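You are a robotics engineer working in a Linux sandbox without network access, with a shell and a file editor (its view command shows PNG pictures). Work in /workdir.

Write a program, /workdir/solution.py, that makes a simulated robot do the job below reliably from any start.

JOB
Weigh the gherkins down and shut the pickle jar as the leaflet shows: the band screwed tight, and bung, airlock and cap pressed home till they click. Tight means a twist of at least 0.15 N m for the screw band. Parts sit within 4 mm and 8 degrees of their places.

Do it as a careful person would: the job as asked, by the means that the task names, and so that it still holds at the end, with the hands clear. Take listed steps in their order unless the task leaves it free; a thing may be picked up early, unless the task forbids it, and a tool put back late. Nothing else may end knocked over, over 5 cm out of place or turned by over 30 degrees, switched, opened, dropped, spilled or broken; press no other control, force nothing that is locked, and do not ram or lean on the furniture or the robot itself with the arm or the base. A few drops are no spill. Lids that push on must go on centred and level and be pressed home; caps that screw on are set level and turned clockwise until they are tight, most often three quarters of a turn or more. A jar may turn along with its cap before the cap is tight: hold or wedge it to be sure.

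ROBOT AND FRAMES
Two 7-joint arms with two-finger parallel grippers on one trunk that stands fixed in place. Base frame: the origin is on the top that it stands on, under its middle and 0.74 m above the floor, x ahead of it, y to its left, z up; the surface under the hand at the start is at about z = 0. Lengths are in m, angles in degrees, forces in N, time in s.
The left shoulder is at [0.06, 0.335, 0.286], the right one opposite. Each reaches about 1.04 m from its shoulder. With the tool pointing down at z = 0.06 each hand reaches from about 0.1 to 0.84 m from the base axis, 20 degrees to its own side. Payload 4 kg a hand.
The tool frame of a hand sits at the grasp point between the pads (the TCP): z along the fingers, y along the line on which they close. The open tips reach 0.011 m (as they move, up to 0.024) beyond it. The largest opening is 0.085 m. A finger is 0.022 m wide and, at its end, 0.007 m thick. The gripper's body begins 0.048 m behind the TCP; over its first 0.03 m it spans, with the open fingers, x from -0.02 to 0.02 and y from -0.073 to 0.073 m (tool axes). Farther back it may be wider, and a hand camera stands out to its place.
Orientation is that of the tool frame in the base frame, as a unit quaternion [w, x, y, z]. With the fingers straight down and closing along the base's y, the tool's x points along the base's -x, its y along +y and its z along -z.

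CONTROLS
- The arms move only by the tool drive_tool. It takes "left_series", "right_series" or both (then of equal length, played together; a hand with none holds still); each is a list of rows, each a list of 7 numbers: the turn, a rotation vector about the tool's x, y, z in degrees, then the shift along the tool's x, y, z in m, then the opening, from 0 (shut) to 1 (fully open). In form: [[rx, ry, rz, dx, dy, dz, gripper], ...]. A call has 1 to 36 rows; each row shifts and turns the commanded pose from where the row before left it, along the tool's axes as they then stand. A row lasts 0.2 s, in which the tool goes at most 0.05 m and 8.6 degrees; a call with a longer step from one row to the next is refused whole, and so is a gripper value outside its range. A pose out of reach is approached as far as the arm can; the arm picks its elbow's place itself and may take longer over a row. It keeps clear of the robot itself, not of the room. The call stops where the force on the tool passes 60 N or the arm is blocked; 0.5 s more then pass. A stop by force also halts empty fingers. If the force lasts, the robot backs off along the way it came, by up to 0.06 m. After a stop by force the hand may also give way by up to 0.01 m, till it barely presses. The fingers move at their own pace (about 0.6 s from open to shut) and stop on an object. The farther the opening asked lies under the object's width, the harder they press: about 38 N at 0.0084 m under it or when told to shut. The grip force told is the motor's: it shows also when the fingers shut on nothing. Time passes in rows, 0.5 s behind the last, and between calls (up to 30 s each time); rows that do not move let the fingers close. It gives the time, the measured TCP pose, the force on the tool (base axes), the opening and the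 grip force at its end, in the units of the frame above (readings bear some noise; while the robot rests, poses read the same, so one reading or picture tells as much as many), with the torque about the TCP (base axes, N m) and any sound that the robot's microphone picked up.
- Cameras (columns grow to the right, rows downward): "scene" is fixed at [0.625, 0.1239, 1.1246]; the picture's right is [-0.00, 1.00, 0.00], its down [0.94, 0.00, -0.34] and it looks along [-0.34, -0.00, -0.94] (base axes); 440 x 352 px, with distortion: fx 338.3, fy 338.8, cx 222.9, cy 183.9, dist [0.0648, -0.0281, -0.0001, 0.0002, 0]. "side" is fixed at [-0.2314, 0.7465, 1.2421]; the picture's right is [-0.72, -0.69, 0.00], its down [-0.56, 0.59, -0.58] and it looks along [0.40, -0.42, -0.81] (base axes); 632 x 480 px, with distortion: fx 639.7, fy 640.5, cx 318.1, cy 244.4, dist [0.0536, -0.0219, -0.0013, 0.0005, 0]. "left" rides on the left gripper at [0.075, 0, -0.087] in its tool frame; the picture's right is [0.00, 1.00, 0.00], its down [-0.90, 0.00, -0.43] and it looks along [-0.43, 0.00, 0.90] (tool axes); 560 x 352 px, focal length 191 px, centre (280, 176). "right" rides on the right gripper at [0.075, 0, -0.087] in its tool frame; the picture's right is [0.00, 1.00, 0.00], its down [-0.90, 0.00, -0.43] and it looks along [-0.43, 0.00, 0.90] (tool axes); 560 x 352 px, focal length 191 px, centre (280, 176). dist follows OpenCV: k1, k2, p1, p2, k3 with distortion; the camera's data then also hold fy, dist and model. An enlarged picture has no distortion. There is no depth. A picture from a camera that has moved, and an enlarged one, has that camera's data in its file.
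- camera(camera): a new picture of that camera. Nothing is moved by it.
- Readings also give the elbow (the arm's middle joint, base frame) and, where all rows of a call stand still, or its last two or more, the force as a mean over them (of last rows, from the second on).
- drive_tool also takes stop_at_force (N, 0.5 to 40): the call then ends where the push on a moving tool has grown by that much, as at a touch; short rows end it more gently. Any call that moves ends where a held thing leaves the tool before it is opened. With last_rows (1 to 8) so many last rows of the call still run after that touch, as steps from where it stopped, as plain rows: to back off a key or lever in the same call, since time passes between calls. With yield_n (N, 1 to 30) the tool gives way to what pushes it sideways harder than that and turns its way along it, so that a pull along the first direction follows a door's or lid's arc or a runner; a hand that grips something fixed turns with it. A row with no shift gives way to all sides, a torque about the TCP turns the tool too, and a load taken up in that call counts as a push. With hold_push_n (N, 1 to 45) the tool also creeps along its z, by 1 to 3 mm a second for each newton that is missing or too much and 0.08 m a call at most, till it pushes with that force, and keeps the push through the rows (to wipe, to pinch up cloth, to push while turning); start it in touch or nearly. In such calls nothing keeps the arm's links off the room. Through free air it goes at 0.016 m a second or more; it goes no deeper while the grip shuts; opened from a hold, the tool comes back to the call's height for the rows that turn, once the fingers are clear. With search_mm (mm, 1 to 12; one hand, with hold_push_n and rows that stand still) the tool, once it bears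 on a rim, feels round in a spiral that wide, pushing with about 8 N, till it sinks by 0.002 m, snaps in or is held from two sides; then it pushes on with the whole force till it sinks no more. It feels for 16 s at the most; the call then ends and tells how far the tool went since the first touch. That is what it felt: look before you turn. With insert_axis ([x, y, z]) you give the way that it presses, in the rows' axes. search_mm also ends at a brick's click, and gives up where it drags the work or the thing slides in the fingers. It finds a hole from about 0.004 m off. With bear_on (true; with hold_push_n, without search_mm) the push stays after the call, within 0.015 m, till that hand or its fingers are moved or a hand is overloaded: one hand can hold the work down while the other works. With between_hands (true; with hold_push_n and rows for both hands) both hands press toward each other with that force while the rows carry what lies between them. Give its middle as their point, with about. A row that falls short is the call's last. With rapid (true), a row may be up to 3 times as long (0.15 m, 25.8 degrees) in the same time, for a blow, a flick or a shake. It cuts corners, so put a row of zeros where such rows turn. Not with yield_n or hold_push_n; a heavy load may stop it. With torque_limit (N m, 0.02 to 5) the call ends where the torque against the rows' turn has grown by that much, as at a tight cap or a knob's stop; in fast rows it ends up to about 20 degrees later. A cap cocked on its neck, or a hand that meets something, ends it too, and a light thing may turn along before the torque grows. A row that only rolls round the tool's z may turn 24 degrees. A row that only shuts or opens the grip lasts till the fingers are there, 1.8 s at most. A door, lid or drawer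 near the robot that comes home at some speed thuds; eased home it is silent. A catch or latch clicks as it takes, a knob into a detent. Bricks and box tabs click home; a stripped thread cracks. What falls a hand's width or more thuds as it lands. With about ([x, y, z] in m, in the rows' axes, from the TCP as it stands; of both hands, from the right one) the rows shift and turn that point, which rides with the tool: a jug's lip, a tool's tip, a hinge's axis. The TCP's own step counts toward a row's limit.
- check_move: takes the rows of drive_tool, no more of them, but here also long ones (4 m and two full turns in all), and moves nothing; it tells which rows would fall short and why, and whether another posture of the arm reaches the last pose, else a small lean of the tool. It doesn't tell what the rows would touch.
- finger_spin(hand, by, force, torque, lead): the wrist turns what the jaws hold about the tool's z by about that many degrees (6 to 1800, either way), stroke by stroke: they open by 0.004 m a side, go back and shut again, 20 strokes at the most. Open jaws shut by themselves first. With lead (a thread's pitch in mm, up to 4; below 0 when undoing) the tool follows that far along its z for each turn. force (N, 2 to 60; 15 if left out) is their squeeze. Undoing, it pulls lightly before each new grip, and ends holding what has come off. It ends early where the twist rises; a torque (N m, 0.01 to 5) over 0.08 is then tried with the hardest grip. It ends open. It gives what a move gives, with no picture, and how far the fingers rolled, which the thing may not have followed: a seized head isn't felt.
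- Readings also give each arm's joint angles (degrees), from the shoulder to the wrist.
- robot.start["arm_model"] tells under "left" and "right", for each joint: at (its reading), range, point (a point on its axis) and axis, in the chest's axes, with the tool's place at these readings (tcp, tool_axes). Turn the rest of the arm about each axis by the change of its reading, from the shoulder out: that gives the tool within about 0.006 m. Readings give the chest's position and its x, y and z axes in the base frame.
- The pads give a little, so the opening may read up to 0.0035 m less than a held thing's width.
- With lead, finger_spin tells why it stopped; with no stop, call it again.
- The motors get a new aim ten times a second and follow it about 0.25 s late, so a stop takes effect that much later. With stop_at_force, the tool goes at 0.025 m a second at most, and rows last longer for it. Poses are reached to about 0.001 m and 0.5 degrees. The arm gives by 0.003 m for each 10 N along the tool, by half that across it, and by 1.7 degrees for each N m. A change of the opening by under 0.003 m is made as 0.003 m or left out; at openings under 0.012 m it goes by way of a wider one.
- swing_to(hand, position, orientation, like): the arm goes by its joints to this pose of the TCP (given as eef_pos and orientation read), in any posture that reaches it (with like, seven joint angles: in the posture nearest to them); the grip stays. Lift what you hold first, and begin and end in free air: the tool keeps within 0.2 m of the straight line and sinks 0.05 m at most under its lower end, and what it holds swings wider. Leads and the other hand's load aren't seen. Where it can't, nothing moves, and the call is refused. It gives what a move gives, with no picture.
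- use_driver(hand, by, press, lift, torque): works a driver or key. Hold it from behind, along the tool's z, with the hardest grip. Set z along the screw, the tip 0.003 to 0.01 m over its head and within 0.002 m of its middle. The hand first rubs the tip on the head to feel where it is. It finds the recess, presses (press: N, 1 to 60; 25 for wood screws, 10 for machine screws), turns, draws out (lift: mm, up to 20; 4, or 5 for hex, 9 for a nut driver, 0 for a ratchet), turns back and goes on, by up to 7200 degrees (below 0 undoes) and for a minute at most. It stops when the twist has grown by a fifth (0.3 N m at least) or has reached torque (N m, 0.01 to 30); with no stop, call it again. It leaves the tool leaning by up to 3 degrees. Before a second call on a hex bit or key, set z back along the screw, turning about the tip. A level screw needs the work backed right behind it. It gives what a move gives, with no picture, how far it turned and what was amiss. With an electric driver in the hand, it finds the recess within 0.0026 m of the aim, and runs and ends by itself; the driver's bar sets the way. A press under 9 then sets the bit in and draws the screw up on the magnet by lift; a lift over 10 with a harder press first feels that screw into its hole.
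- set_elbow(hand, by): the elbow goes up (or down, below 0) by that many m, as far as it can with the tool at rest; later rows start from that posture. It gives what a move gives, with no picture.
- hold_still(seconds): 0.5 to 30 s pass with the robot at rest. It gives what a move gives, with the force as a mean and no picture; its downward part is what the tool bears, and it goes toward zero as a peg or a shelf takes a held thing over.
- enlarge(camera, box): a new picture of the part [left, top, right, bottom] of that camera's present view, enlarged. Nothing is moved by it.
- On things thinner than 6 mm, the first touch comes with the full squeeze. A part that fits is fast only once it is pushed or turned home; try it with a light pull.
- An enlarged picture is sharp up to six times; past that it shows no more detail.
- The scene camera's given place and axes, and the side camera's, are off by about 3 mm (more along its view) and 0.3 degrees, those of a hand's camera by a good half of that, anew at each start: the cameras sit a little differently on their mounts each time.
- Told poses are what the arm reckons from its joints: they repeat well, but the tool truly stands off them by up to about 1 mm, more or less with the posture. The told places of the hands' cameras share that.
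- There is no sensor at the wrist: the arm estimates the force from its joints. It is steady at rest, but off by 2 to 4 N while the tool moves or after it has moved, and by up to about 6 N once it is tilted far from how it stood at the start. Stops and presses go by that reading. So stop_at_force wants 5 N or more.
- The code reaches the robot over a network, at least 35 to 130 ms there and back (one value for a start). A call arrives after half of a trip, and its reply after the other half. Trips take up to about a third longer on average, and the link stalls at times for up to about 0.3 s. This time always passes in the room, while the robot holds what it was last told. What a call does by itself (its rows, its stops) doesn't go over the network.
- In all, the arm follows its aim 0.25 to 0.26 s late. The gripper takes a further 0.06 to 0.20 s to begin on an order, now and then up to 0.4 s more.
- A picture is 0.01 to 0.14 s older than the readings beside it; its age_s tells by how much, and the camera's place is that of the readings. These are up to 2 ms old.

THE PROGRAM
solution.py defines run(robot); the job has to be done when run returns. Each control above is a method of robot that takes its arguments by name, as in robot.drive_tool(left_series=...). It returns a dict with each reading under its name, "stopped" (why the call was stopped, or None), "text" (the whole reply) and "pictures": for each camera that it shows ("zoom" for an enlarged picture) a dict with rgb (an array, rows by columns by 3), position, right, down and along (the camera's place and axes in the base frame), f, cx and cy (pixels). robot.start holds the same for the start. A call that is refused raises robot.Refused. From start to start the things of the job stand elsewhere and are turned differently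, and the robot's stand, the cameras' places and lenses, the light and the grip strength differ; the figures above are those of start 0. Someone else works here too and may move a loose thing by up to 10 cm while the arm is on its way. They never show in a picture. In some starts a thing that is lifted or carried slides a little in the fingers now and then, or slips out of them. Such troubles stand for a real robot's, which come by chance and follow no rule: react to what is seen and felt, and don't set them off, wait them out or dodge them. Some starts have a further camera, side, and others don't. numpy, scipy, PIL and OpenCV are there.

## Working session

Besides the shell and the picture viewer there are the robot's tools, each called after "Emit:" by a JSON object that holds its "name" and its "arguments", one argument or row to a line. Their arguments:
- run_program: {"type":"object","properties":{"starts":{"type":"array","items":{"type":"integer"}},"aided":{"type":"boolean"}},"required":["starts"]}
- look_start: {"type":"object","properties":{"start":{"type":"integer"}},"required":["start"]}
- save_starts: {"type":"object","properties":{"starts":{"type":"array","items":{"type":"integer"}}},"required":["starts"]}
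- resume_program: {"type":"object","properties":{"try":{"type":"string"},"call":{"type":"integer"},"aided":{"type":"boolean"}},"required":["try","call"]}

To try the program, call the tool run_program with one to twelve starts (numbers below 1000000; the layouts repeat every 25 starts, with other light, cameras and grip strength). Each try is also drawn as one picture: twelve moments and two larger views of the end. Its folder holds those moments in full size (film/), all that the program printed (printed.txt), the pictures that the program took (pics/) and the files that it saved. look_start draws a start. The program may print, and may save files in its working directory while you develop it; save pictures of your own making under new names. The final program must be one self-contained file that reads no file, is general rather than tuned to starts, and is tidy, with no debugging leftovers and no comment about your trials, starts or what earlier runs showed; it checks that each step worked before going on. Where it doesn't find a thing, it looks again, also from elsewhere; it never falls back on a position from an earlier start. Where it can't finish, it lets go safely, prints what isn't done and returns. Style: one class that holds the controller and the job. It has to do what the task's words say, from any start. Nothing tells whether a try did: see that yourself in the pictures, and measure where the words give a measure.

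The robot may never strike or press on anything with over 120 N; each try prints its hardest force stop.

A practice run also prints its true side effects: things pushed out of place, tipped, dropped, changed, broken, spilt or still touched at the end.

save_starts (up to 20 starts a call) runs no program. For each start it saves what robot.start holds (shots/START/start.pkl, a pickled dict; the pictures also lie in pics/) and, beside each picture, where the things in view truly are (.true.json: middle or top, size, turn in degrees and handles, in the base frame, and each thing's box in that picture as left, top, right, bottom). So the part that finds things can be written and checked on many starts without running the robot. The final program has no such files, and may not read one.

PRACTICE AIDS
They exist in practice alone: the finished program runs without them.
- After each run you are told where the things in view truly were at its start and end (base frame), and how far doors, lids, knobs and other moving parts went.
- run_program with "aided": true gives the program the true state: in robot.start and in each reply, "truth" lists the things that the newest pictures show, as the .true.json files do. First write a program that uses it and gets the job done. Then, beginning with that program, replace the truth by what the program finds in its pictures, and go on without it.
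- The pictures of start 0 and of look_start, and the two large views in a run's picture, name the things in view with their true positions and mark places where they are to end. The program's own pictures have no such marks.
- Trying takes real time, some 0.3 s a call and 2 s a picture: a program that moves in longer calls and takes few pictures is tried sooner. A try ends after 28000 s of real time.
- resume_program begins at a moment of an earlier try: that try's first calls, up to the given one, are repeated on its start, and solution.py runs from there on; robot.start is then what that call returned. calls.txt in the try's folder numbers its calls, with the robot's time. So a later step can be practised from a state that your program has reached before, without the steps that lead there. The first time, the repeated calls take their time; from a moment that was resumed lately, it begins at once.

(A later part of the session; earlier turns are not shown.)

```bash
cd /workdir; sed -n 470,920p src/e_job.py
```

```text
        """Looks at the jar past the hand, turned as it will be there, and follows the jar if it has been moved."""
        for distances in ((0.17, 0.2, 0.24, 0.28), (0.3, 0.34), (0.22, 0.26), (0.36, 0.42)):
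            names, top = self.landmarks()
            if not self.look_at(hand, top, 0.06, [tool], distances):
                continue
            view = without(self.zoom(hand, circle(top, 0.066), 0.012), self.load_model(hand))
            if self.sight(view, (3, 3, 0.5, 0, 0, 3 * ("band" in names))):
                if len(self.built) == 1:
                    self.gherkins = gherkin_heading(view, self.built["jar"])
                return
            kind = next(name for name in ("band", "lid", "seal", "grid", "jar") if name in self.built)
            views = [without(view, self.load_model(hand)) for view in self.wide_views(hand)]
            score, pose = spot(views, kind, RESTS[kind][0], top[:2, 3], (0.2, 0.2), 0.002, self.built[kind][2, 3])[0]
            if score > LEAST_SCORE[kind]:
                turn = heading(pose[:, 0]) - heading(self.built[kind][:, 0]) if kind == "band" else 0
                motion = shift(*pose[:2, 3]) @ rot(2, wrap(turn, 180)) @ shift(*-self.built[kind][:2, 3])
                self.built = {name: motion @ pose for name, pose in self.built.items()}
        raise RuntimeError("the jar could not be made out")

    # ------------------------------------------------------------ taking and setting down

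    def seats(self, name):
        """The poses in which a part is home on the jar."""
        seat = SEATS[kind_of(name)]
        centre = shift(*self.built[seat.on][:2, 3], seat.home)
        if kind_of(name) != "weight":
            return centre @ spins()
        sides = centre @ rot(2, self.gherkins) @ spins(2) @ shift(x=0.001)
        taken = [pose for other, pose in self.built.items() if kind_of(other) == "weight"]
        return np.array([side for side in sides if all(side[:, 0] @ pose[:, 0] < 0 for pose in taken)])

    def over_seat(self, name, pose):
        return apart(pose, self.seats(name)[0]) < 0.006 and lean(pose) < 20

    def seat_choices(self, hand, name, hold, width):
        """The seats that a hand can set a part in, with their costs, best first."""
        seat = SEATS[kind_of(name)]
        tools = self.seats(name) @ np.linalg.inv(hold)
        tools = np.stack([shift(z=up) @ tools for up in (0, seat.entry - seat.home + 0.03)], 1)
        costs = np.maximum(12 - joint_room(arm_joints(hand, tools)).min(1), 0) * 2
        return self.easiest(hand, tools, costs, opening=width + 0.01, loaded=False, fingers=False)

    def grasp_choices(self, name, pose):
        """The ways to take a part that lies in this pose, as (cost, hand, grasp), best first."""
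        grasps = GRASPS[kind_of(name)]
        tools = pose @ grasps.tool
        tools = np.stack([tools, tools @ shift(z=-0.025), tools @ shift(z=-STAND_OFF), shift(z=0.03) @ tools], 1)
        tips = tip_height(tools[:, 0], grasps.width)
        behind_lip = (name == "seal") & (0.1 < tips) & (tips < SEATS["seal"].entry)
        through_glass = (pose[2, 3] > 0.1) & (tips < SEATS["seal"].home) & (tools[:, 0, 2, 2] > -0.9)
        scraping = (lean(pose) > 20) & (tips < 0.0008)
        unfit = behind_lip | through_glass | scraping
        choices = []
        for hand in HANDS:
            for width in np.unique(grasps.width):
                costs = np.where((grasps.width == width) & ~unfit, grasps.cost, np.inf)
                able, costs = self.easiest(hand, tools, costs, gap=0.001, opening=width + GRASP_ROOM, ignore=name,
                                           fingers=pose[2, 3] < 0.1)
                choices += [(cost, hand, grasp) for grasp, cost in zip(able, costs)]
        return sorted(choices)

    def plan(self, name, choices):
        """Of these ways to take a part, the best that also lets it be fitted, as (cost, hand, grasp)."""
        grasps = GRASPS[kind_of(name)]
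        plans = []
        for cost, hand, grasp in [choice for choice in choices if grasps.fits[choice[2]]][:60]:
            if len(plans) >= 12 or (plans and cost > min(plans)[0]):
                break
            _, costs = self.seat_choices(hand, name, np.linalg.inv(grasps.tool[grasp]), grasps.width[grasp])
            plans += [(cost + costs[0], hand, grasp)] if len(costs) else []
        return min(plans, default=None)

    def pick(self, name):
        """Takes a loose part after a close look; tells whether the grasp lets it be fitted."""
        grasps, doubted, barred, seen, misses = GRASPS[kind_of(name)], [], [], False, 0
        for _ in range(24):
            if name not in self.loose:
                self.search(name, doubted)
            choices = [choice for choice in self.grasp_choices(name, self.loose[name]) if choice[1:] not in barred]
            if (misses or not choices) and self.over_seat(name, self.loose[name]):
                raise InterruptedError(f"the {name} could not be taken off the jar")
            if not choices or misses == 4:
                doubted.append(self.loose[name])
                self.search(name, doubted)
                barred, seen, misses = [], False, 0
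                continue
            plan = self.plan(name, choices)
            _, hand, grasp = plan or choices[0]
            goal = self.loose[name] @ grasps.tool[grasp]
            offset = between(self.tool(hand), goal @ shift(z=-STAND_OFF))
            near = seen and np.linalg.norm(offset[:3]) < 0.04 and np.linalg.norm(offset[3:]) < 35
            self.grip(hand, grasps.width[grasp] + GRASP_ROOM if near else FULL_OPENING)
            if not self.travel(hand, goal @ shift(z=-STAND_OFF)):
                barred.append((hand, grasp))
            elif not near:
                seen = self.measure(hand, name)
                misses = misses if seen else 4
            elif self.take(hand, name, goal, grasps.width[grasp]):
                return plan is not None
            else:
                barred.append((hand, grasp))
                seen, misses = False, misses + 1
        raise RuntimeError(f"the {name} could not be picked up")

    def close_on(self, hand, goal, width, soft=False):
        """Goes down to a grasp and shuts the fingers; backs out and says so unless they hold what was meant."""
        self.move(hand, goal @ shift(z=-0.03), stop_at_force=8)
        if self.feel(hand, goal) < 0.0025:
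            self.grip(hand, width - 0.01 if soft else 0)
            narrower = width - self.readings[hand + "_opening"]
            if -0.003 < narrower < (0.0095 if soft else 0.0045) and self.readings[hand + "_gripper_force"] > 1.5:
                return True
            self.grip(hand, width + GRASP_ROOM)
        self.move(hand, goal @ shift(z=-STAND_OFF))
        return False

    def take(self, hand, name, goal, width):
        """Grasps a loose part and lifts it; tells whether it was there."""
        if not self.close_on(hand, goal, width, soft=name == "bung"):
            return False
        lay = self.loose.pop(name)
        missed = between(self.tool(hand), goal) * [1, 0, 1, 0, 1, 0]
        self.held = SimpleNamespace(hand=hand, name=name, width=width, taken=self.tool(hand),
                                    pose=screw(missed) @ np.linalg.inv(goal) @ lay)
        self.move(hand, shift(z=0.03) @ self.tool(hand), 0.01)
        self.measure_hold()
        return True

    def let_go(self, room):
        """Opens the hand a little and backs it out; gives the pose in which the part was left."""
        hand, kind = self.held.hand, kind_of(self.held.name)
        pose = self.tool(hand) @ self.held.pose
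        width, self.held = self.held.width, None
        self.grip(hand, self.readings[hand + "_opening"] - 0.002)
        self.grip(hand, width + room)
        sideways = kind == "cup" or lying(pose)
        away = self.tool(hand) @ shift(z=-0.05 - 0.03 * lying(pose)) if sideways else shift(z=0.05) @ self.tool(hand)
        self.move(hand, away, 0.01)
        return pose

    def free_places(self, rest):
        """Poses in which the held part can be laid on the table, resting in one way, easiest first."""
        hand, kind = self.held.hand, kind_of(self.held.name)
        spots = np.vstack([circle(shift(*self.built["jar"][:2, 3]), radius) for radius in (0.17, 0.21, 0.25, 0.29)])
        others = cKDTree(np.vstack([apply(pose, CLOUDS[kind_of(other)])[:, :2]
                                    for other, pose in {**self.loose, **self.built}.items()]))
        room = others.query(spots[:, :2])[0] - RADII[kind]
        costs = np.where((room > 0.005) & (spots[:, 0] > 0.14), 300 * np.maximum(0.04 - room, 0), np.inf)
        poses = np.array([shift(*place) @ spin @ rest for place in spots for spin in spins(12)])
        tools = poses @ np.linalg.inv(self.held.pose)
        costs = np.where(tip_height(tools, self.held.width) > -0.004, np.repeat(costs, 12), np.inf)
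        order, _ = self.easiest(hand, np.stack([shift(z=up) @ tools for up in (0.005, 0.05)], 1), costs, gap=0.001,
                                opening=self.held.width + GRASP_ROOM)
        return poses[order]

    def set_down(self, pose):
        """Lays the held part down in a pose; tells whether it got there."""
        hand, name = self.held.hand, self.held.name
        goal = pose @ np.linalg.inv(self.held.pose)
        if not self.travel(hand, shift(z=0.05) @ goal):
            return False
        if self.feel(hand, shift(z=-0.002) @ goal) > 0.009:
            self.move(hand, shift(z=0.05) @ goal)
            self.measure_hold()
            return False
        self.let_go(0.02 if name == "cup" else GRASP_ROOM)
        self.loose[name] = pose
        return True

    def put_aside(self, for_regrasp):
        """Lays the part on a free spot, for a regrasp on one that it can be fitted from; else back where it was."""
        name = self.held.name
        for rest, _, _ in RESTS[kind_of(name)]:
            if lying(rest) and kind_of(name) != "weight":
                rest = min(rest @ spins(72), key=lambda pose: (pose @ np.linalg.inv(self.held.pose))[2, 2])
            poses = self.free_places(rest)[:80:4]
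            plans = [self.plan(name, self.grasp_choices(name, pose)) if for_regrasp else (0,) for pose in poses]
            if any(self.set_down(poses[index]) for _, index in sorted(
                    (plan[0], index) for index, plan in enumerate(plans) if plan)):
                return
        if not self.set_down(self.held.taken @ self.held.pose):
            raise RuntimeError(f"there is no free place for the {name}")

    # ------------------------------------------------------------ fitting

    def foot(self):
        """Height of the held part's foot."""
        return (self.tool(self.held.hand) @ self.held.pose)[2, 3]

    def push_down(self, hand, **how):
        self.drive(hand, np.zeros((8, 6)), insert_axis=(-self.tool(hand)[2, :3]).tolist(), **how)
        self.ease_off(hand)

    def lower(self, name):
        """Sets the held part into its seat; tells whether it has gone in."""
        hand, seat = self.held.hand, SEATS[kind_of(name)]
        for aside in ((0, 0), (0, 0), (1, 0), (-0.5, 0.9), (-0.5, -0.9)):
            order, _ = self.seat_choices(hand, name, self.held.pose, self.held.width)
            if not len(order):
                return False

            def tool_at(height):
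                offset = shift(aside[0] * MM, aside[1] * MM, height - seat.home)
                return offset @ self.seats(name)[order[0]] @ np.linalg.inv(self.held.pose)

            self.sight_jar(hand, tool_at(seat.entry))
            if not self.travel(hand, tool_at(seat.entry + 0.025)):
                return False
            self.measure_hold()
            self.move(hand, tool_at(seat.entry + 0.012), stop_at_force=10)
            self.settle(hand, tool_at(seat.entry + 0.005))
            touched = self.feel(hand, tool_at(seat.home - 0.004)) > 0.0017
            if name == "bung" and seat.landed < self.foot() < seat.entry:
                self.push_down(hand, hold_push_n=28)
            if name in FELT_IN and seat.landed < self.foot() < seat.entry + 0.002:
                self.push_down(hand, hold_push_n=18, search_mm=3)
            if touched and self.foot() < seat.landed:
                return True
            self.move(hand, tool_at(seat.entry + 0.025), 0.01)
            self.measure_hold()
        return False

    def inspect(self, hand, name, expected):
        """Looks at a part that was left on the jar; gives its pose, or None if it is not there."""
        kind = kind_of(name)
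        self.grip(hand, FULL_OPENING)
        centre = shift(*expected[:2, 3], max(expected[2, 3], 0.172))
        tools = [self.tool(hand)] if lean(self.tool(hand)) > 145 else spins(12) @ TOOL_DOWN
        for distances in ((0.16, 0.19, 0.22), (0.26, 0.3)):
            if self.look_at(hand, centre, 0.066, tools, distances):
                view = self.zoom(hand, circle(centre, 0.066), 0.01)
                if kind not in ("seal", "lid", "band"):
                    self.sight(without(view, [(SHAPES[kind], expected)]), (1, 1, 0.5, 0, 0, 1 * ("band" in self.built)))
                pose, support = refine([view], kind, expected, (2, 2, 2, 2, 2, 3 * (kind in KEYED)))
                if support > GOOD_SUPPORT and coloured(view, kind, pose):
                    return pose
            tools = spins(12) @ TOOL_DOWN
        return None

    def sits(self, name, pose):
        """Whether a part in this pose is level and as deep and as central in its seat as it has to be."""
        seat = SEATS[kind_of(name)]
        seats = self.seats(name)
        nearest = seats[np.argmax(seats[:, :, 0] @ pose[:, 0])]
        turned = abs(wrap(heading(pose[:, 0]) - heading(nearest[:, 0]))) if kind_of(name) == "weight" else 0
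        if name == "seal" and circle(pose, 0.057)[:, 2].max() > seat.home + 0.0023:
            return False
        return apart(pose, nearest) < 0.003 and lean(pose) < 4 and turned < 5 and pose[2, 3] < seat.home + 0.003

    def ease_off(self, hand):
        """Takes up the arm's give after a push from above."""
        up = 0.2 * MM * max(self.force(hand)[2], 0) * self.tool(hand)[2, :3]
        self.drive(hand, [[*up, 0, 0, 0]] * 2)

    def press(self, hand, name, clicks):
        """Presses a push fit with the finger tips, and turns it a little while it will not click.

        Tells whether it has clicked since this count of clicks, and is felt at its proper height.
        """
        face, opening, height, width = PUSH_FITS[name]
        seats = self.seats(name)
        tools = seats @ shift(z=face) @ TOOL_DOWN @ shift(z=-tip_reach(opening))
        order, _ = self.easiest(hand, np.stack([shift(z=0.02) @ tools, tools, tools @ rot(2, 30)], 1),
                                opening=opening, fingers=False)
        if not len(order) or not self.travel(hand, shift(z=0.025) @ tools[order[0]]):
            return False
        goal = tools[order[0]]
        for attempt in range(13):
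            if attempt:
                self.grip(hand, width + GRASP_ROOM)
                if not self.close_on(hand, seats[order[0]] @ pinch(shift(z=height), width, 0), width, name == "bung"):
                    break
                self.move(hand, self.tool(hand) @ rot(2, 30))
                self.grip(hand, width + 0.012)
                self.move(hand, shift(z=0.025) @ goal)
            self.grip(hand, opening)
            self.move(hand, shift(z=0.016) @ goal, stop_at_force=8)
            on_top = 0.0005 < self.feel(hand, shift(z=-0.004) @ goal) < 0.017
            for push in PUSHES:
                if on_top and (push == PUSHES[0] or self.clicks == clicks):
                    self.drive(hand, np.zeros((8, 6)), hold_push_n=push)
            self.ease_off(hand)
            down = abs(self.tool(hand)[2, 3] - goal[2, 3]) < 0.003
            self.move(hand, shift(z=0.025) @ goal, 0.01)
            if self.clicks > clicks or not on_top:
                return on_top and down
        return False

    def finish(self, hand, name, left, clicks):
        """Presses a part that was left on the jar home, or looks how it lies; tells whether it is in its place."""
        seat = SEATS[kind_of(name)]
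        expected = shift(*left[:2, 3], seat.home) @ rot(2, heading(left[:, 0]))
        self.loose[name] = shift(z=seat.landed - seat.home) @ expected
        if name in PUSH_FITS and self.press(hand, name, clicks):
            pose = self.seats(name)[0]
        else:
            pose = self.inspect(hand, name, expected)
            if pose is None:
                self.dropped.add(name)
                self.search(name)
                return False
            if (name in PUSH_FITS and self.clicks == clicks) or not self.sits(name, pose):
                self.loose[name] = pose
                return False
        del self.loose[name]
        self.built[name] = shift(*pose[:2, 3], seat.home) @ rot(2, heading(pose[:, 0]))
        return True

    def recover(self, name):
        """Finds a part again that has slipped out of the hand; tells whether it has fallen into its place."""
        fallen = self.loose.pop(name)
        hand = min(HANDS, key=lambda side: np.linalg.norm(self.tool(side)[:3, 3] - fallen[:3, 3]))
        if self.tool(hand)[2, 3] < 0.07 or apart(fallen, self.built["jar"]) < 0.1:
            self.move(hand, shift(z=0.06) @ self.tool(hand), stop_at_force=10)
        if not self.over_seat(name, fallen):
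            self.loose[name] = shift(*fallen[:2, 3])
            self.search(name)
            fallen = self.loose[name]
        return self.over_seat(name, fallen) and self.finish(hand, name, fallen, self.clicks)

    def try_part(self, name):
        """Picks a part up, sets it in its seat and checks it; tells whether it is in its place."""
        clicks = self.clicks
        if not self.pick(name) or not self.lower(name):
            self.put_aside(for_regrasp=True)
            return False
        hand = self.held.hand
        left = self.let_go(RELEASE_ROOM.get(kind_of(name), 0.012))
        return self.finish(hand, name, left, clicks)

    def fit_part(self, name):
        for _ in range(8):
            try:
                if self.try_part(name):
                    return
            except InterruptedError:
                if self.recover(name):
                    return
        raise RuntimeError(f"the {name} would not go into its place")

    def plan_stroke(self):
        """The hand, the grasp on a lug and the angle of the longest clockwise stroke of the band."""
        grasps = [spin @ pinch(shift(0.062, 0, 0.03) @ flip, 0.012, 0) for spin in spins(2) for flip in spins(2)]
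        strokes = []
        for hand in HANDS:
            gaps = self.clearance(hand, opening=0.03, fingers=False)
            for grasp in grasps:
                tools = self.built["band"] @ rot(2, -np.arange(-10, 240, 10)) @ grasp
                joints = arm_joints(hand, tools)
                able = (joint_room(joints) > 3) & (gaps(joints) > 0.01)
                able &= joint_room(arm_joints(hand, shift(z=STAND_OFF) @ tools)) > 0
                able[1:] &= np.abs(np.diff(joints, axis=0)).max(1) < 60
                angle = 10 * np.argmin(np.r_[able, False]) - 20
                moving = np.abs(self.joints(hand) - PARKED)[:6].max() > 3
                strokes.append((angle + 100 * moving * (angle > 60), angle, hand, grasp))
        return max(strokes, key=itemgetter(0))[1:]

    def twist(self, hand, most, lightly, running):
        """Turns the held band clockwise along its thread; gives the angle and whether it became tight.

        Unless lightly, the hand bears down on the band, which holds the jar fast on the table. running gathers
        the torques that the band takes while it runs free.
        """
        centre, start = self.built["band"][:3, 3], self.tool(hand)
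        bearing = {} if lightly else {"hold_push_n": 30}

        def torque():
            arm = self.tool(hand)[:3, 3] - centre
            return np.cross(arm, self.force(hand))[2] + self.readings[hand + "_wrist_torque"][2]

        self.drive(hand, np.zeros((8 if bearing else 1, 6)), **bearing)
        running.append(torque())
        turned, high = 0, 0
        while (turned < most or high) and high < 2:
            angle = 2 if high else 8 if lightly else 5
            sink = BAND_LEAD * angle / 720 * lightly
            step = between(start, shift(z=-sink) @ swivel(centre, -angle / 2) @ start)
            free = self.drive(hand, [step, step], **bearing)
            turned += angle
            high = high + 1 if not free or torque() - np.median(running[-25:]) > TIGHT_TWIST else 0
            running += [] if high else [torque()]
        self.ease_off(hand)
        if high:
            self.move(hand, swivel(centre, 1.5) @ self.tool(hand))
        return (heading(start[:, 1]) - heading(self.tool(hand)[:, 1]) + 20) % 360 - 20, high > 0

    def tighten(self):
        """Screws the band down stroke by stroke until the twist rises, and checks that it has sunk."""
        turned, running = 0, []
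        for _ in range(14):
            most, hand, grasp = self.plan_stroke()
            if most < 20 or not self.travel(hand, shift(z=0.05) @ self.built["band"] @ grasp):
                break
            self.grip(hand, 0.026)
            tight = False
            if self.close_on(hand, self.built["band"] @ grasp, 0.012):
                lightly = turned < 80
                angle, tight = self.twist(hand, min(most, 120) if lightly else most, lightly, running)
                turned += angle
                self.built["band"] = shift(z=-BAND_LEAD * angle / 360) @ self.built["band"] @ rot(2, -angle)
                self.grip(hand, 0.024)
                self.move(hand, shift(z=0.05) @ self.tool(hand), 0.01)
            pose = self.inspect(hand, "band", self.built["band"])
            if pose is None:
                self.sight_jar(hand, self.tool(hand))
                continue
            drift = shift(*(pose - self.built["band"])[:2, 3])
            self.built = {name: drift @ place for name, place in self.built.items()}
            self.built["band"] = shift(*pose[:3, 3]) @ rot(2, heading(pose[:, 0]))
            if tight and not lightly and pose[2, 3] < BAND_DOWN and lean(pose) < 3:
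                return
        raise RuntimeError("the band could not be screwed tight")

    # ------------------------------------------------------------ the whole job

    def work(self):
        for hand in HANDS:
            if not self.swing(hand, PARKED):
                self.park(hand)
            self.grip(hand, FULL_OPENING)
        self.survey()
        for name in STEPS:
            self.fit_part(name)
            if name == "band":
                self.tighten()
            self.done.append(name)

    def unload(self):
        """Lays down what is still held; failing that, lowers it till it touches and lets go there."""
        if not self.held:
            return
        try:
            self.put_aside(for_regrasp=False)
        except (RuntimeError, self.robot.Refused):
            self.feel(self.held.hand, shift(z=-max(self.foot(), 0) - 0.02) @ self.tool(self.held.hand))
            self.let_go(GRASP_ROOM)

    def run(self):
        for task in (self.work, self.unload, *(partial(self.park, hand) for hand in HANDS)):
            try:
                task()
            except (RuntimeError, InterruptedError, self.robot.Refused) as trouble:
                print("Stopped:", trouble)
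        left = [name for name in STEPS if name not in self.done]
        print("Not done: " + ", ".join(left) if left else "The gherkins are weighed down and the jar is shut.")


def run(robot):
    PickleJarJob(robot).run()
```

```bash
cd /workdir; cat src/c_parts.py; cat src/d_vision.py
```

```text
# ---------------------------------------------------------------- the things
# Every part has its origin under its middle, as it stands when it is fitted;
# a weight has it on the axis of the jar.

LEAFLET_FACE = shift(y=-0.096) @ rot(0, 63)
SHAPES = {
    "jar": mesh(lathe([(60.85, 158), (60.85, 172.1), (52, 172.1), (52, 175.1), (48.8, 175.1), (48.8, 158)]),
                lathe([(0, 124.2), (48.1, 124.2), (48.1, 124.3), (0, 124.3)]), glass=True),
    "grid": mesh(lathe([(0, 0), (47.15, 0), (47.15, 4.3), (7, 4.3), (7, 36), (0, 36)], 1.0)),
    "weight": mesh(half_lathe([(45.2, 0), (45.2, 13.4), (43.3, 15.9)], 8),
                   block(19.4, 28.6, -15.5, 15.5, 15.9, 31.5)),
    "seal": mesh(lathe([(56, 0), (60.85, 0), (60.85, 3.5), (52.7, 3.5), (52.7, 0), (56, 0)], 0.3)),
    "lid": mesh(lathe([(8.2, 15), (8.2, 9.2), (43.8, 9.2), (43.8, 0), (47, 0), (47, 9.2), (60.55, 9.2), (60.55, 13.3),
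                       (16.8, 13.3), (16.8, 25), (8.2, 25), (8.2, 15)], 0.25)),
    "band": mesh(lathe([(63, 10), (63, 0), (65.75, 0), (65.75, 26), (51.8, 26), (51.8, 23), (63, 23), (63, 10)], 0.8),
                 block(50, 73.4, -5.8, 5.8, 26, 46, 1.1), block(-73.4, -50, -5.8, 5.8, 26, 46, 1.1)),
    "bung": mesh(lathe([(4.8, 10), (4.8, 0), (6.7, 0), (8, 4), (8, 13), (13.95, 13), (13.95, 21.6), (6.1, 21.6),
                        (4.8, 20.9), (4.8, 10)])),
    "cup": mesh(lathe([(0, 0), (3.9, 0), (3.9, 17), (16.8, 17), (16.8, 51), (20.4, 51), (20.4, 53), (16.8, 53),
                       (16.8, 61.6), (14.8, 61.6), (14.8, 20), (0, 20)])),
    "float": mesh(lathe([(0, 0), (10.45, 0), (10.45, 29), (5.95, 29), (5.95, 43.9), (0, 43.9)], 0.85)),
    "cap": mesh(lathe([(0, 20), (17.8, 20), (17.8, 0), (20.7, 0), (20.7, 22.4), (0, 22.4)], 0.55)),
    "cross": mesh(block(-70, 70, -7, 7, 0, 12), block(-7, 7, -70, 70, 0, 12)),
    "rack": mesh(block(-60, 60, -28, 28, 0, 20)),
    "leaflet": mesh(apply(LEAFLET_FACE, block(-210, 210, 0, 297, -1, 0))),
}
PAD = [(-10.9, -26.3), (10.9, -26.3), (10.9, 6.6), (9.6, 9.6), (6.6, 10.9), (-6.6, 10.9), (-9.6, 9.6), (-10.9, 6.6)]
OPEN_PADS = mesh(*(apply(rot(2, side) @ rot(0, 90), prism(PAD, *layer))
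                   for side in (0, 180) for layer in ((42.54, 44.07), (44.07, 49.18))))
BRINE = mesh(lathe([(0, 124), (48, 124), (48, 125), (0, 125)]))
LEAFLET_BODY = mesh(apply(LEAFLET_FACE, block(-218, 218, -8, 305, -1, 6)), block(-218, 218, 30, 105, 0, 260),
                    block(-218, 218, -96, 105, 0, 1))
JAR_BODY = mesh(lathe([(70, 0), (70, 140), (61, 158), (61, 172), (52, 175), (49, 175), (49, 125), (0, 125)]))
BODIES = {**SHAPES, "jar": JAR_BODY, "leaflet": LEAFLET_BODY}
MASKS = {**BODIES, "leaflet": mesh(apply(LEAFLET_FACE, block(-218, 218, 30, 305, -1, 6)))}
CLOUDS = {kind: cloud(shape, 0.013 if kind == "leaflet" else 0.007) for kind, shape in BODIES.items()}
MIDDLES = {kind: (shape.corners.min(0) + shape.corners.max(0)) / 2 for kind, shape in BODIES.items()}
RADII = {kind: np.linalg.norm(shape.corners - MIDDLES[kind], axis=1).max() for kind, shape in BODIES.items()}

# Log of red over green and of blue over green, both less the table's, and of brightness over the picture's; then the
# spread of the first two and that of the last.
COLOURS = {
    "jar": (0.1, -0.63, -0.05, 0.22, 0.6), "grid": (0.11, -0.12, 0.35, 0.09, 0.3),
    "weight": (0.13, -0.09, -0.25, 0.06, 0.5), "seal": (0.85, -0.63, 0.3, 0.25, 0.7),
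    "lid": (0.16, -0.18, 0.35, 0.09, 0.3), "band": (-0.39, -0.48, -0.4, 0.2, 0.8),
    "bung": (0.14, -0.08, -1.0, 0.12, 0.4), "float": (0.32, -1.05, 0.1, 0.3, 0.7),
    "cap": (1.04, -0.18, 0.2, 0.26, 0.7), "cross": (0.41, -0.49, 0.1, 0.15, 0.6),
    "rack": (0.38, -0.46, 0.1, 0.15, 0.6), "leaflet": (0.17, -0.18, 0.25, 0.08, 0.4),
    "cup": (0.05, -0.065, 0.12, 0.05, 0.5),
}


def lowest(kind, pose):
    return apply(pose, SHAPES[kind].corners)[:, 2].min()


# Parts that are not round, and the sides toward which they are tried when they may be tipped over.
KEYED = {"weight": range(0, 360, 45), "band": range(0, 180, 45)}


def tipped(kind, angle, side=0):
    """A rest with the middle over the origin, tipped over by an angle toward one side."""
    pose = rot(1, angle) @ rot(2, side) @ shift(*-MIDDLES[kind])
    height = -lowest(kind, pose)
    return shift(z=height) @ pose, height, 360 * (angle != 180 or kind in KEYED)


def lying(pose):
    return 20 < lean(pose) < 160


# The ways in which a thing comes to rest, the usual one first: its pose, the height of its outline and the
# period of its turn. A weight, a lid or a band that is let go at one of the small leans falls on its foot.
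UPRIGHT = np.eye(4)
RESTS = {
    "jar": [(UPRIGHT, 0.1245, 0)], "grid": [(UPRIGHT, 0.003, 0)], "seal": [(UPRIGHT, 0.003, 0)],
    "lid": [(UPRIGHT, 0.012, 0), tipped("lid", 67), tipped("lid", 165.4)], "cup": [tipped("cup", 84.2)],
    "band": [(UPRIGHT, 0.024, 180), tipped("band", 55, 90), tipped("band", 180), tipped("band", 161.6, 90)],
    "weight": [(shift(x=-0.024), 0.011, 360), *(tipped("weight", angle) for angle in (45, -45, 90, -90, 133, -126))],
    "bung": [(UPRIGHT, 0.019, 0), *(tipped("bung", angle) for angle in (61, 90, 180))],
    "float": [(UPRIGHT, 0.022, 0), tipped("float", 90)],
    "cap": [(UPRIGHT, 0.018, 0), tipped("cap", 90), tipped("cap", 180)],
    "cross": [(UPRIGHT, 0.01, 90)], "rack": [(UPRIGHT, 0.018, 180)],
}

# First guesses for a fallen part, which may lean on anything, and the levels on which it may lie in or on the jar.
TUMBLES = {kind: [rests[0], *(tipped(kind, angle, side) for angle in (20, 45, 70, 90, 110, 135, 160)
                              for side in KEYED.get(kind, [0]) if kind != "seal" or angle < 90)]
           for kind, rests in RESTS.items()}
JAR_LEVELS = (0.178, 0.129)

# The leaflet's steps. For each kind of part: what it is centred on, the heights of its foot where it first
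# meets the jar, where it can be let go at the latest and where it is home, and the most that the tool may lean.
STEPS = ("grid", "weight 1", "weight 2", "seal", "lid", "band", "bung", "cup", "float", "cap")
SEATS = {kind: SimpleNamespace(on=on, entry=entry * MM, landed=landed * MM, home=home * MM, lean=most)
         for kind, (on, entry, landed, home, most) in {
             "grid": ("jar", 175, 129, 126, 20), "weight": ("grid", 175, 136, 130, 15),
             "seal": ("jar", 175, 177.5, 172, 20), "lid": ("jar", 176, 171, 168, 30),
             "band": ("lid", 181, 168.5, 165, 30), "bung": ("lid", 193, 188, 180, 80),
             "cup": ("bung", 202.5, 194, 186, 85), "float": ("bung", 248, 223, 213, 80),
             "cap": ("bung", 248, 244, 239.5, 80)}.items()}

# How much wider than a part the fingers open to leave it on the jar, where that differs from the usual.
RELEASE_ROOM = {"weight": 0.004, "seal": 0.005, "float": 0.005, "cup": 0.02}

# Push fits: the height of the face to press on, the opening that sets the finger tips on it, and the height
# and the width at which the part can be turned.
PUSH_FITS = {"bung": (0.022, 0.0, 0.015, 0.028), "cup": (0.062, 0.026, 0.0545, 0.034), "cap": (0.023, 0.0, 0.01, 0.042)}

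# The pushes that are tried on a push fit, in newtons, until it clicks.
PUSHES = (15, 24, 36)

# Parts that are felt into their places if they come down on the rim.
FELT_IN = ("lid", "bung", "cup", "cap")

# The band's thread: its lead, the height under which the band is down, and the rise in twist that means tight.
BAND_LEAD, BAND_DOWN, TIGHT_TWIST = 0.006, 0.161, 0.45


def kind_of(name):
    return name.split()[0]


def middles_apart(kind, a, b):
    return apart(a @ shift(*MIDDLES[kind]), b @ shift(*MIDDLES[kind]))


def pinch(place, width, tilt):
    """Tool pose that has the lowest corners of the pads at a place, closes along its y and leans by tilt."""
    corner = 0.0066 * np.clip(tilt / 30, -1, 1)
    rise = 0.0043 + (0.0066 - abs(corner)) * abs(np.sin(np.radians(tilt)))
    return place @ shift(z=rise) @ rot(1, tilt) @ TOOL_DOWN @ shift(x=corner, z=0.0043 - tip_reach(width))


def cup_grasps():
    """Grasps across the lying cup; those that lean from its stem, or take the stem, serve only to lay it elsewhere."""
    ways = [(tilt, roll, 0.009) for tilt in range(40, 135, 5) for roll in (0, -10, 10)]
    for tilt, roll, depth in ways + [(tilt, roll, 0.004) for tilt in range(60, 121, 15) for roll in (-23, 23)]:
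        under_flange = 0.051 - (0.011 + depth * np.cos(np.radians(tilt))) / np.sin(np.radians(tilt))
        place = rot(2, roll) @ shift(z=under_flange if tilt < 90 else 0.034)
        tool = place @ rot(1, -tilt) @ TOOL_DOWN @ shift(z=depth - tip_reach(0.034))
        for turn in (0, 180):
            yield tool @ rot(2, turn), 0.034, 0.15 * abs(tilt - 55) + 0.3 * abs(roll) + turn / 18, tilt < 90
    for tilt, roll, turn in product((90, 105, 120, 135), (0, -15, 15, -25, 25, -35, 35), (0, 180)):
        tool = rot(2, roll) @ shift(z=0.0035) @ rot(1, -tilt) @ TOOL_DOWN @ shift(z=0.003 - tip_reach(0.008))
        yield tool @ rot(2, turn), 0.008, 30 + 0.3 * abs(roll), False


def pinch_grasps(kind):
    """Pinches at any lean; those of endless cost serve only to lay the part elsewhere."""
    places = {
        "grid": [(spin @ shift(z=0.016), 0.014, 0) for spin in spins()],
        "weight": [(shift(0.018, 0, 0.0175) @ spin, 0.032, 0) for spin in spins(2)]
        + [(shift(0.024, 0, 0.0175) @ rot(2, turn), 0.010, np.inf) for turn in (90, 270)]
        + [(edge @ shift(z=0.008) @ rot(1, 90) @ rot(2, turn), 0.016, np.inf) for turn in (90, 270)
           for edge in (shift(x=0.0165) @ rot(2, 180), *rot(2, [-40, -20, 0, 20, 40]) @ shift(x=0.033))],
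        "seal": [(spin @ shift(0.057, 0, height) @ rot(2, turn), 0.009, cost) for spin in spins()
                 for turn in (90, 270) for height, cost in ((-0.0003, 0), (0.0009, 5))],
        "lid": [(spin @ shift(z=0.0155), 0.034, 0) for spin in spins()],
        "band": [(spin @ shift(0.062, 0, 0.029) @ rot(2, turn), width, cost) for spin in spins(2)
                 for turn, width, cost in ((0, 0.012, 0), (180, 0.012, 0), (90, 0.024, 3), (270, 0.024, 3))]
        + [(spin @ shift(0.059, 0, 0.012) @ rot(2, turn), 0.014, np.inf)
           for spin in spins() if abs(spin[1, 0]) > 0.4 for turn in (90, 270)],
        "bung": [(spin @ shift(z=0.0135), 0.028, 0) for spin in spins()],
        "float": [(spin @ shift(aside, 0, 0.033), 0.012, 4000 * abs(aside)) for spin in spins()
                  for aside in (0, -0.0025, 0.0025)],
        "cap": [(spin @ shift(z=0.008), 0.042, 0) for spin in spins()],
    }
    steepest = max(SEATS[kind].lean, 55)
    for place, width, cost in places[kind]:
        for tilt in range(-steepest, steepest + 1, 5):
            tool = pinch(place, width, tilt)
            against_rim = kind == "weight" and tool[0, 2] < -0.01
            fits = cost < np.inf and abs(tilt) <= SEATS[kind].lean and not against_rim
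            yield tool, width, min(cost, 5) + 0.3 * abs(tilt), fits
    either_way, camera_up = np.outer((45, 50, 55, 70, 90), (-1, 1)).ravel(), (60, 65, 70)
    from_below = {"bung": (shift(z=0.02), 0.028, either_way), "float": (shift(z=0.022), 0.021, either_way),
                  "cap": (shift(z=0.018), 0.042, either_way), "lid": (shift(y=0.045, z=0.0075), 0.004, camera_up),
                  "band": (shift(y=0.064, z=0.009), 0.004, camera_up)}
    if kind in from_below:
        place, width, tilts = from_below[kind]
        for spin, tilt in product(spins(), tilts):
            yield pinch(spin @ place @ rot(0, 180), width, tilt), width, 30, False


def fingers_pass(kind, tool, width):
    """Whether the open fingers come to a grasp without meeting the part itself."""
    x, y, z = apply(np.linalg.inv(tool), CLOUDS[kind]).T
    beside, behind = np.abs(y) - (width + GRASP_ROOM) / 2, tip_reach(width + GRASP_ROOM) - z
    return not np.any((np.abs(x) < 0.013) & (behind > 0.004) & (-0.002 < beside) & (beside < 0.016))


def list_grasps(kind):
    """The ways to hold a part: tool poses in its frame, widths, costs, and whether it can be fitted so."""
    grasps = [grasp for grasp in (cup_grasps() if kind == "cup" else pinch_grasps(kind))
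              if fingers_pass(kind, *grasp[:2])]
    return SimpleNamespace(**dict(zip(("tool", "width", "cost", "fits"), map(np.array, zip(*grasps)))))


GRASPS = {kind: list_grasps(kind) for kind in SEATS}


def tube(radius, length):
    return mesh(lathe([(0, 0), *((radius, z) for z in np.linspace(0, length, 8)), (0, length)])[:, ::4])


def hand_model(tool, opening):
    """The fingers and the palm, a little too large."""
    tip, half = tip_reach(opening) / MM, opening / MM / 2
    skins = [block(-24, 24, -62, 62, -90, -46)]
    for side in (rot(2, 0), rot(2, 180)):
        skins += [apply(side, skin) for skin in (
            block(-12, 12, half - 0.3, half + 8.5, tip - 39, tip + 1),
            block(-15, 15, half + 4, half + 15, tip - 50, tip - 6),
            block(-21, 21, half * 0.6 + 3, half + 30, -50, tip - 38))]
    return [(mesh(*skins), tool)]


def arm_model(hand, joints):
    """The foot and the links of an arm."""
    elbow, wrist, _ = arm_frames(hand, joints)
    return [(tube(53, 340), shift(*SHOULDER[hand][:2])), (tube(60, 440), elbow @ rot(0, 180)),
            (tube(56, 340), wrist @ rot(0, 180))]


POST = [(tube(56, 110), np.eye(4)), (tube(32, 900), shift(x=0.01) @ rot(1, -14))]

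# Places of the hand cameras for a look over the table: x, y to the hand's own side, z, and the forward lean.
SURVEYS = ([(0.24, 0.2, 0.46, 0), (0.3, 0.38, 0.46, 3), (0.44, 0.24, 0.5, 25), (0.52, 0.06, 0.5, 30)],
           [(0.3, 0.04, 0.5, -5), (0.46, 0.34, 0.52, 15)])
SEARCH_ORDER = ("jar", "band", "seal", "cap", "rack", "cross", "lid", "grid", "bung", "float", "weight 1", "weight 2",
                "cup")
LEAST_SCORE = {**dict.fromkeys(SHAPES, 0.33), "cross": 0.18, "float": 0.15, "cup": 0.2}
STRICTNESS = (0.8, 0.5)
LEAST_SUPPORT, GOOD_SUPPORT = 0.45, 0.55
STAND_OFF = 0.075


# ---------------------------------------------------------------- seeing
# A model is a list of (shape, pose).

def make_view(picture, correction):
    """A picture with its camera, a smoothed grey scale for each colour and its log colour ratios."""
    pose = shift(*picture["position"])
    pose[:3, :3] = np.array([picture["right"], picture["down"], picture["along"]]).T
    rgb = np.asarray(picture["rgb"], np.float32)
    smooth = cv2.GaussianBlur(rgb, (0, 0), 1.0) + 8
    red, green, blue = np.moveaxis(smooth, -1, 0)
    bright = smooth.max(2)
    return SimpleNamespace(
        pose=pose @ correction, size=rgb.shape[1::-1], clear=np.ones_like(bright),
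        lens=np.array([[picture["f"], 0, picture["cx"] - 0.5], [0, picture["f"], picture["cy"] - 0.5], [0, 0, 1]]),
        tone=cv2.GaussianBlur(16 * np.sqrt(rgb), (0, 0), 0.9),
        colour=np.log(np.dstack([red / green, blue / green, bright / np.median(bright)])))


def project(view, points):
    seen = apply(np.linalg.inv(view.pose), points) @ view.lens.T
    return seen[..., :2] / np.maximum(seen[..., 2:], 0.001)
< truncated lines 262-297 >
...ur[..., 0] - view.colour[..., 1], (0, 0), 0.8)
    return SimpleNamespace(**{**vars(view), "tone": np.dstack([2.5 * view.tone, 900 * warmth])})


def sample(image, pixels):
    """Values of an image at rows of points; zero outside it."""
    return cv2.remap(image, np.clip(pixels, -9, 9999).astype(np.float32), None, cv2.INTER_LINEAR)


def likeness(view, kind, on_table=False):
    """How well each pixel fits a thing's colour, from 0 to 1.

    The clear cup only greys the bluish table round about, and paper has blank patches, unlike the speckled floor.
    """
    if kind == "cup" and on_table:
        warmth = view.colour[..., 0] - view.colour[..., 1]
        window = 2 * int(min(0.06 * view.lens[0, 0] / view.pose[2, 3], 120)) + 1
        ground = cv2.medianBlur(np.clip(128 + 200 * warmth, 0, 255).astype(np.uint8), window) / np.float32(200) - 0.64
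        return np.clip(np.minimum((warmth - ground) / 0.08, (0.4 - warmth + ground) / 0.1), 0, 1) * (ground < 0.2)
    *typical, hue_spread, light_spread = COLOURS[kind]
    off = (view.colour - typical) / [hue_spread, hue_spread, light_spread]
    misfit = 0.5 * (off ** 2).sum(2)
    if kind == "leaflet":
        bright = view.colour[..., 2]
        grain = cv2.blur(np.abs(bright - cv2.blur(bright, (7, 7))), (9, 9))
        misfit += (cv2.erode(grain, np.ones((25, 25))) / 0.015) ** 2
    return np.exp(-misfit).astype(np.float32)


def hidden(eye, points, model):
    """Which points lie behind the opaque shapes of a model."""
    rays = points - eye
    behind = np.zeros(len(points), bool)
    for shape, pose in model:
        if shape.glass:
            continue
        quads, normals = apply(pose, shape.quads) - eye, shape.normals @ np.linalg.inv(pose[:3, :3])
        height = (quads[:, 0] * normals).sum(1)
        quads, normals, height = quads[height < 0], normals[height < 0], height[height < 0]
        crossing = height / np.minimum(rays @ normals.T, -1e-12)
        hit = crossing < 1 - 0.6 * MM / np.linalg.norm(rays, axis=1, keepdims=True)
        for i in range(4):
            hit &= rays @ np.cross(quads[:, i - 1], quads[:, i]).T <= 1e-15
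        behind |= hit.any(1)
    return behind


def visible_edges(view, model):
    """Points on the edges that the camera sees, their normals in the picture, and weights."""
    eye = view.pose[:3, 3]
    ends, weights = [], []
    for shape, pose in model:
        facing = ((apply(np.linalg.inv(pose), eye) - shape.quads[:, 0]) * shape.normals).sum(1) > 0
        first, second = facing[shape.edges[:, 2]], facing[shape.edges[:, 3]]
        chosen = (first != second) | (shape.crease & (first | shape.glass))
        ends.append(apply(pose, shape.corners[shape.edges[chosen, :2]]))
        weights.append(np.where(first != second, 1.0, 0.4)[chosen])
    ends, weights = np.concatenate(ends), np.concatenate(weights)
    along = np.diff(project(view, ends), axis=1)[:, 0]
    length = np.clip(np.linalg.norm(along, axis=1), 1e-6, 600)
    total = np.cumsum(length)
    marks = np.arange(0, total[-1], max(4.0, total[-1] / 1600))
    edge = np.searchsorted(total, marks)
    points = ends[edge, 1] + ((total[edge] - marks) / length[edge])[:, None] * (ends[edge, 0] - ends[edge, 1])
    normals = along[edge, ::-1] * [1, -1] / (np.linalg.norm(along[edge], axis=1, keepdims=True) + 1e-9)
    pixels, weights = project(view, points), weights[edge]
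    keep = sample(view.clear, pixels[None])[0] > 0.99
    keep[keep] = ~hidden(eye, points[keep], model)
    outline = keep & (weights == 1)
    if outline.any():
        keep &= outline | (cKDTree(pixels[outline]).query(pixels)[0] > 4)
    return points[keep], normals[keep], weights[keep]


def edge_profiles(view, pixels, normals, reach):
    """Edge strength across each normal, pixel by pixel, and how clearly that edge runs the right way."""
    steps = pixels[:, None] + np.arange(-reach - 1, reach + 2)[:, None] * normals[:, None]
    sideways = normals[:, None, ::-1] * [1.5, -1.5]
    rows = [sample(view.tone, steps + side * sideways) for side in (-1, 0, 1)]
    middle = sum(rows) / 3
    seen = sample(cv2.erode(view.clear, np.ones((5, 5)), borderValue=0), steps)[:, 1:-1] > 0.99
    across = seen * np.linalg.norm(middle[:, 2:] - middle[:, :-2], axis=2) / 2
    aslant = np.linalg.norm(rows[2] - rows[0], axis=2)[:, 1:-1] / 3
    return across, np.maximum(across - 1.5 * aslant, 0) / (across + 3)


def nearest_edges(strength, clarity, width):
    """For each profile, the offset of the best edge near its middle, and how clear that edge is."""
    offsets = np.arange(strength.shape[1]) - strength.shape[1] // 2
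    peak = (strength >= np.roll(strength, 1, 1)) & (strength > np.roll(strength, -1, 1))
    peak[:, [0, -1]] = False
    merit = peak * clarity * strength ** 0.25 * np.exp(-0.5 * (offsets / width) ** 2)
    row, best = np.arange(len(merit)), np.clip(merit.argmax(1), 1, len(offsets) - 2)
    before, top, after = (strength[row, best + i] for i in (-1, 0, 1))
    fine = np.clip(0.5 * (before - after) / np.minimum(before - 2 * top + after, -1e-6), -0.5, 0.5)
    return offsets[best] + fine, (peak * clarity)[row, best]


def fit(views, model, frame, doubt):
    """The motion that lays a model's edges on those of the pictures, and the share of them found.

    doubt gives how far the model may be off along (in millimetres) and about the axes of frame. A random
    search that narrows step by step finds the right edges, and least squares then settle on them.
    """
    doubt = np.array(doubt, float) * ([MM] * 3 + [1] * 3)
    random = np.random.default_rng(0)
    state, support = np.zeros(6), 0.0

    def motion(value):
        return frame @ screw(value * doubt) @ np.linalg.inv(frame)

    for spread in (1.0, 0.4, 0.0, 0.0):
        moved = motion(state)
        nudges = [motion(state + 0.01 * unit) @ np.linalg.inv(moved) for unit in np.eye(6)]
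        edges, slope, weights = [], [], []
        for view in views:
            points, normals, weight = visible_edges(view, [(shape, moved @ pose) for shape, pose in model])
            if len(points) >= 20:
                pixels = project(view, points)
                edges.append((view, pixels, normals))
                weights.append(weight)
                slope.append(np.stack([((project(view, apply(nudge, points)) - pixels) * normals).sum(1) / 0.01
                                       for nudge in nudges], 1))
        if not edges:
            return moved, 0.0
        slope, weights = np.concatenate(slope), np.concatenate(weights)
        typical = spread * np.sqrt((slope ** 2).sum(1).mean())
        reach = int(np.clip(4 * typical, 5, 120))
        strength, clarity = np.concatenate([edge_profiles(*edge, reach) for edge in edges], 1).astype(np.float32)
        step = np.zeros(6)
        if spread:
            scatter = spread * np.eye(6)
            for blur in np.geomspace(max(typical / 5, 1), 1, 7):
                soft = cv2.GaussianBlur(clarity, (2 * int(3 * blur) + 1, 1), blur) * np.sqrt(blur)
                tries = step + random.normal(size=(600, 6)) @ scatter.T
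                landing = np.clip(np.round(tries @ slope.T).astype(int) + reach, 0, 2 * reach)
                score = soft[np.arange(len(slope)), landing] @ weights / weights.sum()
                best = tries[np.argsort(0.004 * ((state + tries) ** 2).sum(1) - score)[:30]]
                step = best[:8].mean(0)
                scatter = np.linalg.cholesky(1.5 * np.cov(best.T) + 1e-5 * np.eye(6))
        else:
            offset, clear = nearest_edges(strength, clarity, 2.0)
            for _ in range(8):
                miss = offset - slope @ step
                trust = 0.2 * weights * clear / (1 + (miss / 0.8) ** 2)
                step += np.linalg.solve(slope.T @ (trust[:, None] * slope) + np.eye(6),
                                        slope.T @ (trust * miss) - state - step)
            support = ((clear > 0.15) & (np.abs(offset - slope @ step) < 1.5)) @ weights / weights.sum()
        state = state + step
    return motion(state), support


def refine(views, kind, pose, doubt):
    """A part's pose fitted to some views, and the share of its edges that were found."""
    views = [heightened(view) if kind == "cup" else view for view in views]
    motion, support = fit(views, [(SHAPES[kind], pose)], shift(*apply(pose, MIDDLES[kind])), doubt)
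    return motion @ pose, support


def best_fit(view, kind, fits):
    """Of these poses and their supports, the pose that a view bears out best, if well enough; else None."""
    pose, support = max(fits, default=(None, 0),
                        key=lambda found: found[1] ** 2 * visible_edges(view, [(SHAPES[kind], found[0])])[2].sum())
    return pose if support > LEAST_SUPPORT else None


def coloured(view, kind, pose):
    """Whether a view shows a part's colour where this pose puts it."""
    inside = cover(view, [(SHAPES[kind], pose)]) * view.clear
    return (likeness(view, kind) * inside).sum() > 0.2 * inside.sum()


def direction_field(image):
    """Edges as vectors at twice their angle, so that both signs of an edge count alike, and their power."""
    dx, dy = (cv2.Sobel(image, cv2.CV_32F, *order, scale=0.125).reshape(*image.shape[:2], -1)
              for order in ((1, 0), (0, 1)))
    return np.dstack([(dx * dx - dy * dy).sum(2), (2 * dx * dy).sum(2)]), (dx * dx + dy * dy).sum(2)


def from_above(views, kind, corner, size, pitch, height):
    """Edge directions, colour likeness and the number of views, over a level plane."""
    total = np.zeros((size[1], size[0], 4), np.float32)
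    plane = np.array([[pitch, 0, corner[0]], [0, pitch, corner[1]], [0, 0, height], [0, 0, 1]])
    for view in views:
        mapping = view.lens @ np.linalg.inv(view.pose)[:3] @ plane
        tone, like, seen = (cv2.warpPerspective(layer, mapping, size, flags=cv2.INTER_LINEAR | cv2.WARP_INVERSE_MAP)
                            for layer in (view.tone, likeness(view, kind, height < 0.1), view.clear))
        depth = mapping[2, 0] * np.arange(size[0]) + mapping[2, 1] * np.arange(size[1])[:, None] + mapping[2, 2]
        seen = cv2.erode(seen, np.ones((5, 5))) * (depth > 0.02)
        field, power = direction_field(cv2.GaussianBlur(tone, (0, 0), 1.0))
        total += np.dstack([field / (power + 4)[..., None], like, np.ones_like(like)]) * seen[..., None]
    total[..., :3] /= np.maximum(total[..., 3:], 1)
    return cv2.split(total)


def match(layer, stamp):
    return cv2.filter2D(layer, -1, stamp, borderType=cv2.BORDER_CONSTANT)


def peaks(scores, turns, radius):
    """The four highest scores of a map that lie a radius apart, each with its column and row and its turn."""
    scores = scores.copy()
    for _ in range(4):
        row, column = np.unravel_index(scores.argmax(), scores.shape)
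        yield float(scores[row, column]), np.array([column, row]), turns[row, column]
        cv2.circle(scores, (int(column), int(row)), radius, 0, -1)


def spot(views, kind, rest, middle, half, pitch, floor=0.0):
    """Likely places of a thing that rests in one way, best first, as (score, pose).

    The pictures are laid flat on the level of its outline, and outline and colour are matched there. The outline
    is taken from straight above, but for a single view, as that sees it in the middle.
    """
    pose, level, period = rest
    size = tuple(int(2 * extent / pitch) for extent in half)
    corner = np.array(middle[:2]) - half
    *field, like, _ = from_above(views, kind, corner, size, pitch, floor + level)
    quads = apply(pose, (BRINE if kind == "jar" else SHAPES[kind]).quads)
    ray = views[0].pose[:3, 3] - [*middle[:2], floor + level] if len(views) == 1 else np.array([0, 0, 1])
    parallax = (level - quads[..., 2:]) * ray[:2] / ray[2]
    radius = int((np.linalg.norm(quads[..., :2], axis=2) + np.linalg.norm(parallax, axis=2)).max() / pitch) + 6
    best, turn = np.zeros(size[::-1], np.float32), np.zeros(size[::-1])
    for yaw in np.arange(0, period, min(np.degrees(4 / radius) + 1, 10)) if period else [0]:
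        stamp = paint((2 * radius + 1,) * 2, (apply(rot(2, yaw), quads)[..., :2] + parallax) / pitch + radius)
        edges, power = direction_field(cv2.GaussianBlur(stamp, (0, 0), 1.2))
        line_score = sum(match(field[i], edges[..., i] / power.sum()) for i in (0, 1))
        around = cv2.dilate(stamp, np.ones((11, 11))) - cv2.dilate(stamp, np.ones((5, 5)))
        fill_score = match(like, stamp / stamp.sum() - 0.7 * around / around.sum())
        score = np.maximum(line_score, 0) * np.sqrt(np.maximum(fill_score, 0))
        turn[score > best] = yaw
        best = np.maximum(best, score)
    return [(score, shift(*(corner + pitch * place), floor) @ rot(2, yaw) @ pose)
            for score, place, yaw in peaks(best, turn, int(0.7 * radius))]


def spot_leaflet(views):
    """Score and pose of the leaflet: a leaning sheet of paper that faces the robot, with edges all round it."""
    pitch, corner, size, radius = 0.008, np.array([0.0, -0.7]), (140, 175), 38
    places = corner + pitch * np.dstack(np.meshgrid(np.arange(size[0]), np.arange(size[1])))
    across = np.arange(-0.256, 0.26, 0.004)
    levels = []
    for up in (-0.025, 0.02, 0.08, 0.15, 0.22, 0.275, 0.32):
        points = apply(LEAFLET_FACE, np.c_[across, 0 * across + up, 0 * across])
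        inside = (np.abs(across) < 0.21) & (0 < up < 0.297)
        like = from_above(views, "leaflet", corner, size, pitch, max(points[0, 2], 0))[2]
        levels.append((points, np.where(inside, 1.0, -1.5), like))
    best, turn = np.zeros(size[::-1], np.float32), np.zeros(size[::-1])
    for yaw in range(0, 360, 3):
        score = np.zeros_like(best)
        for points, votes, like in levels:
            stamp = np.zeros((2 * radius + 1,) * 2, np.float32)
            columns, rows = np.round(apply(rot(2, yaw), points)[:, :2] / pitch + radius).astype(int).T
            np.add.at(stamp, (rows, columns), votes / (4 * len(across)))
            score += match(like, stamp)
        score *= places @ rot(2, yaw)[:2, 1] > 0.2
        turn[score > best] = yaw
        best = np.maximum(best, score)
    found = []
    for score, place, yaw in peaks(best, turn, 8):
        pose = shift(*(corner + pitch * place)) @ rot(2, yaw)
        motion, support = fit(views, [(SHAPES["leaflet"], pose)], pose, (15, 15, 0, 0, 0, 3))
        found.append((np.sqrt(score * support), motion @ pose))
    return max(found, key=itemgetter(0))


def gherkin_heading(view, jar):
    """Direction in which the gherkins lie at the surface of the brine."""
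    size, pitch = 160, 0.0005
    along, across, *_ = from_above([view], "jar", jar[:2, 3] - size * pitch / 2, (size, size), pitch, 0.126)
    inside = cv2.circle(np.zeros((size, size), np.uint8), (size // 2, size // 2), size // 2, 1, -1) > 0
    field = along[inside] + 1j * across[inside]
    mean = field.sum()
    for _ in range(5):
        mean = (field * np.exp(-0.5 * (np.angle(field / mean) / 0.5) ** 2)).sum()
    return np.degrees(np.angle(mean)) / 2 + 90
```

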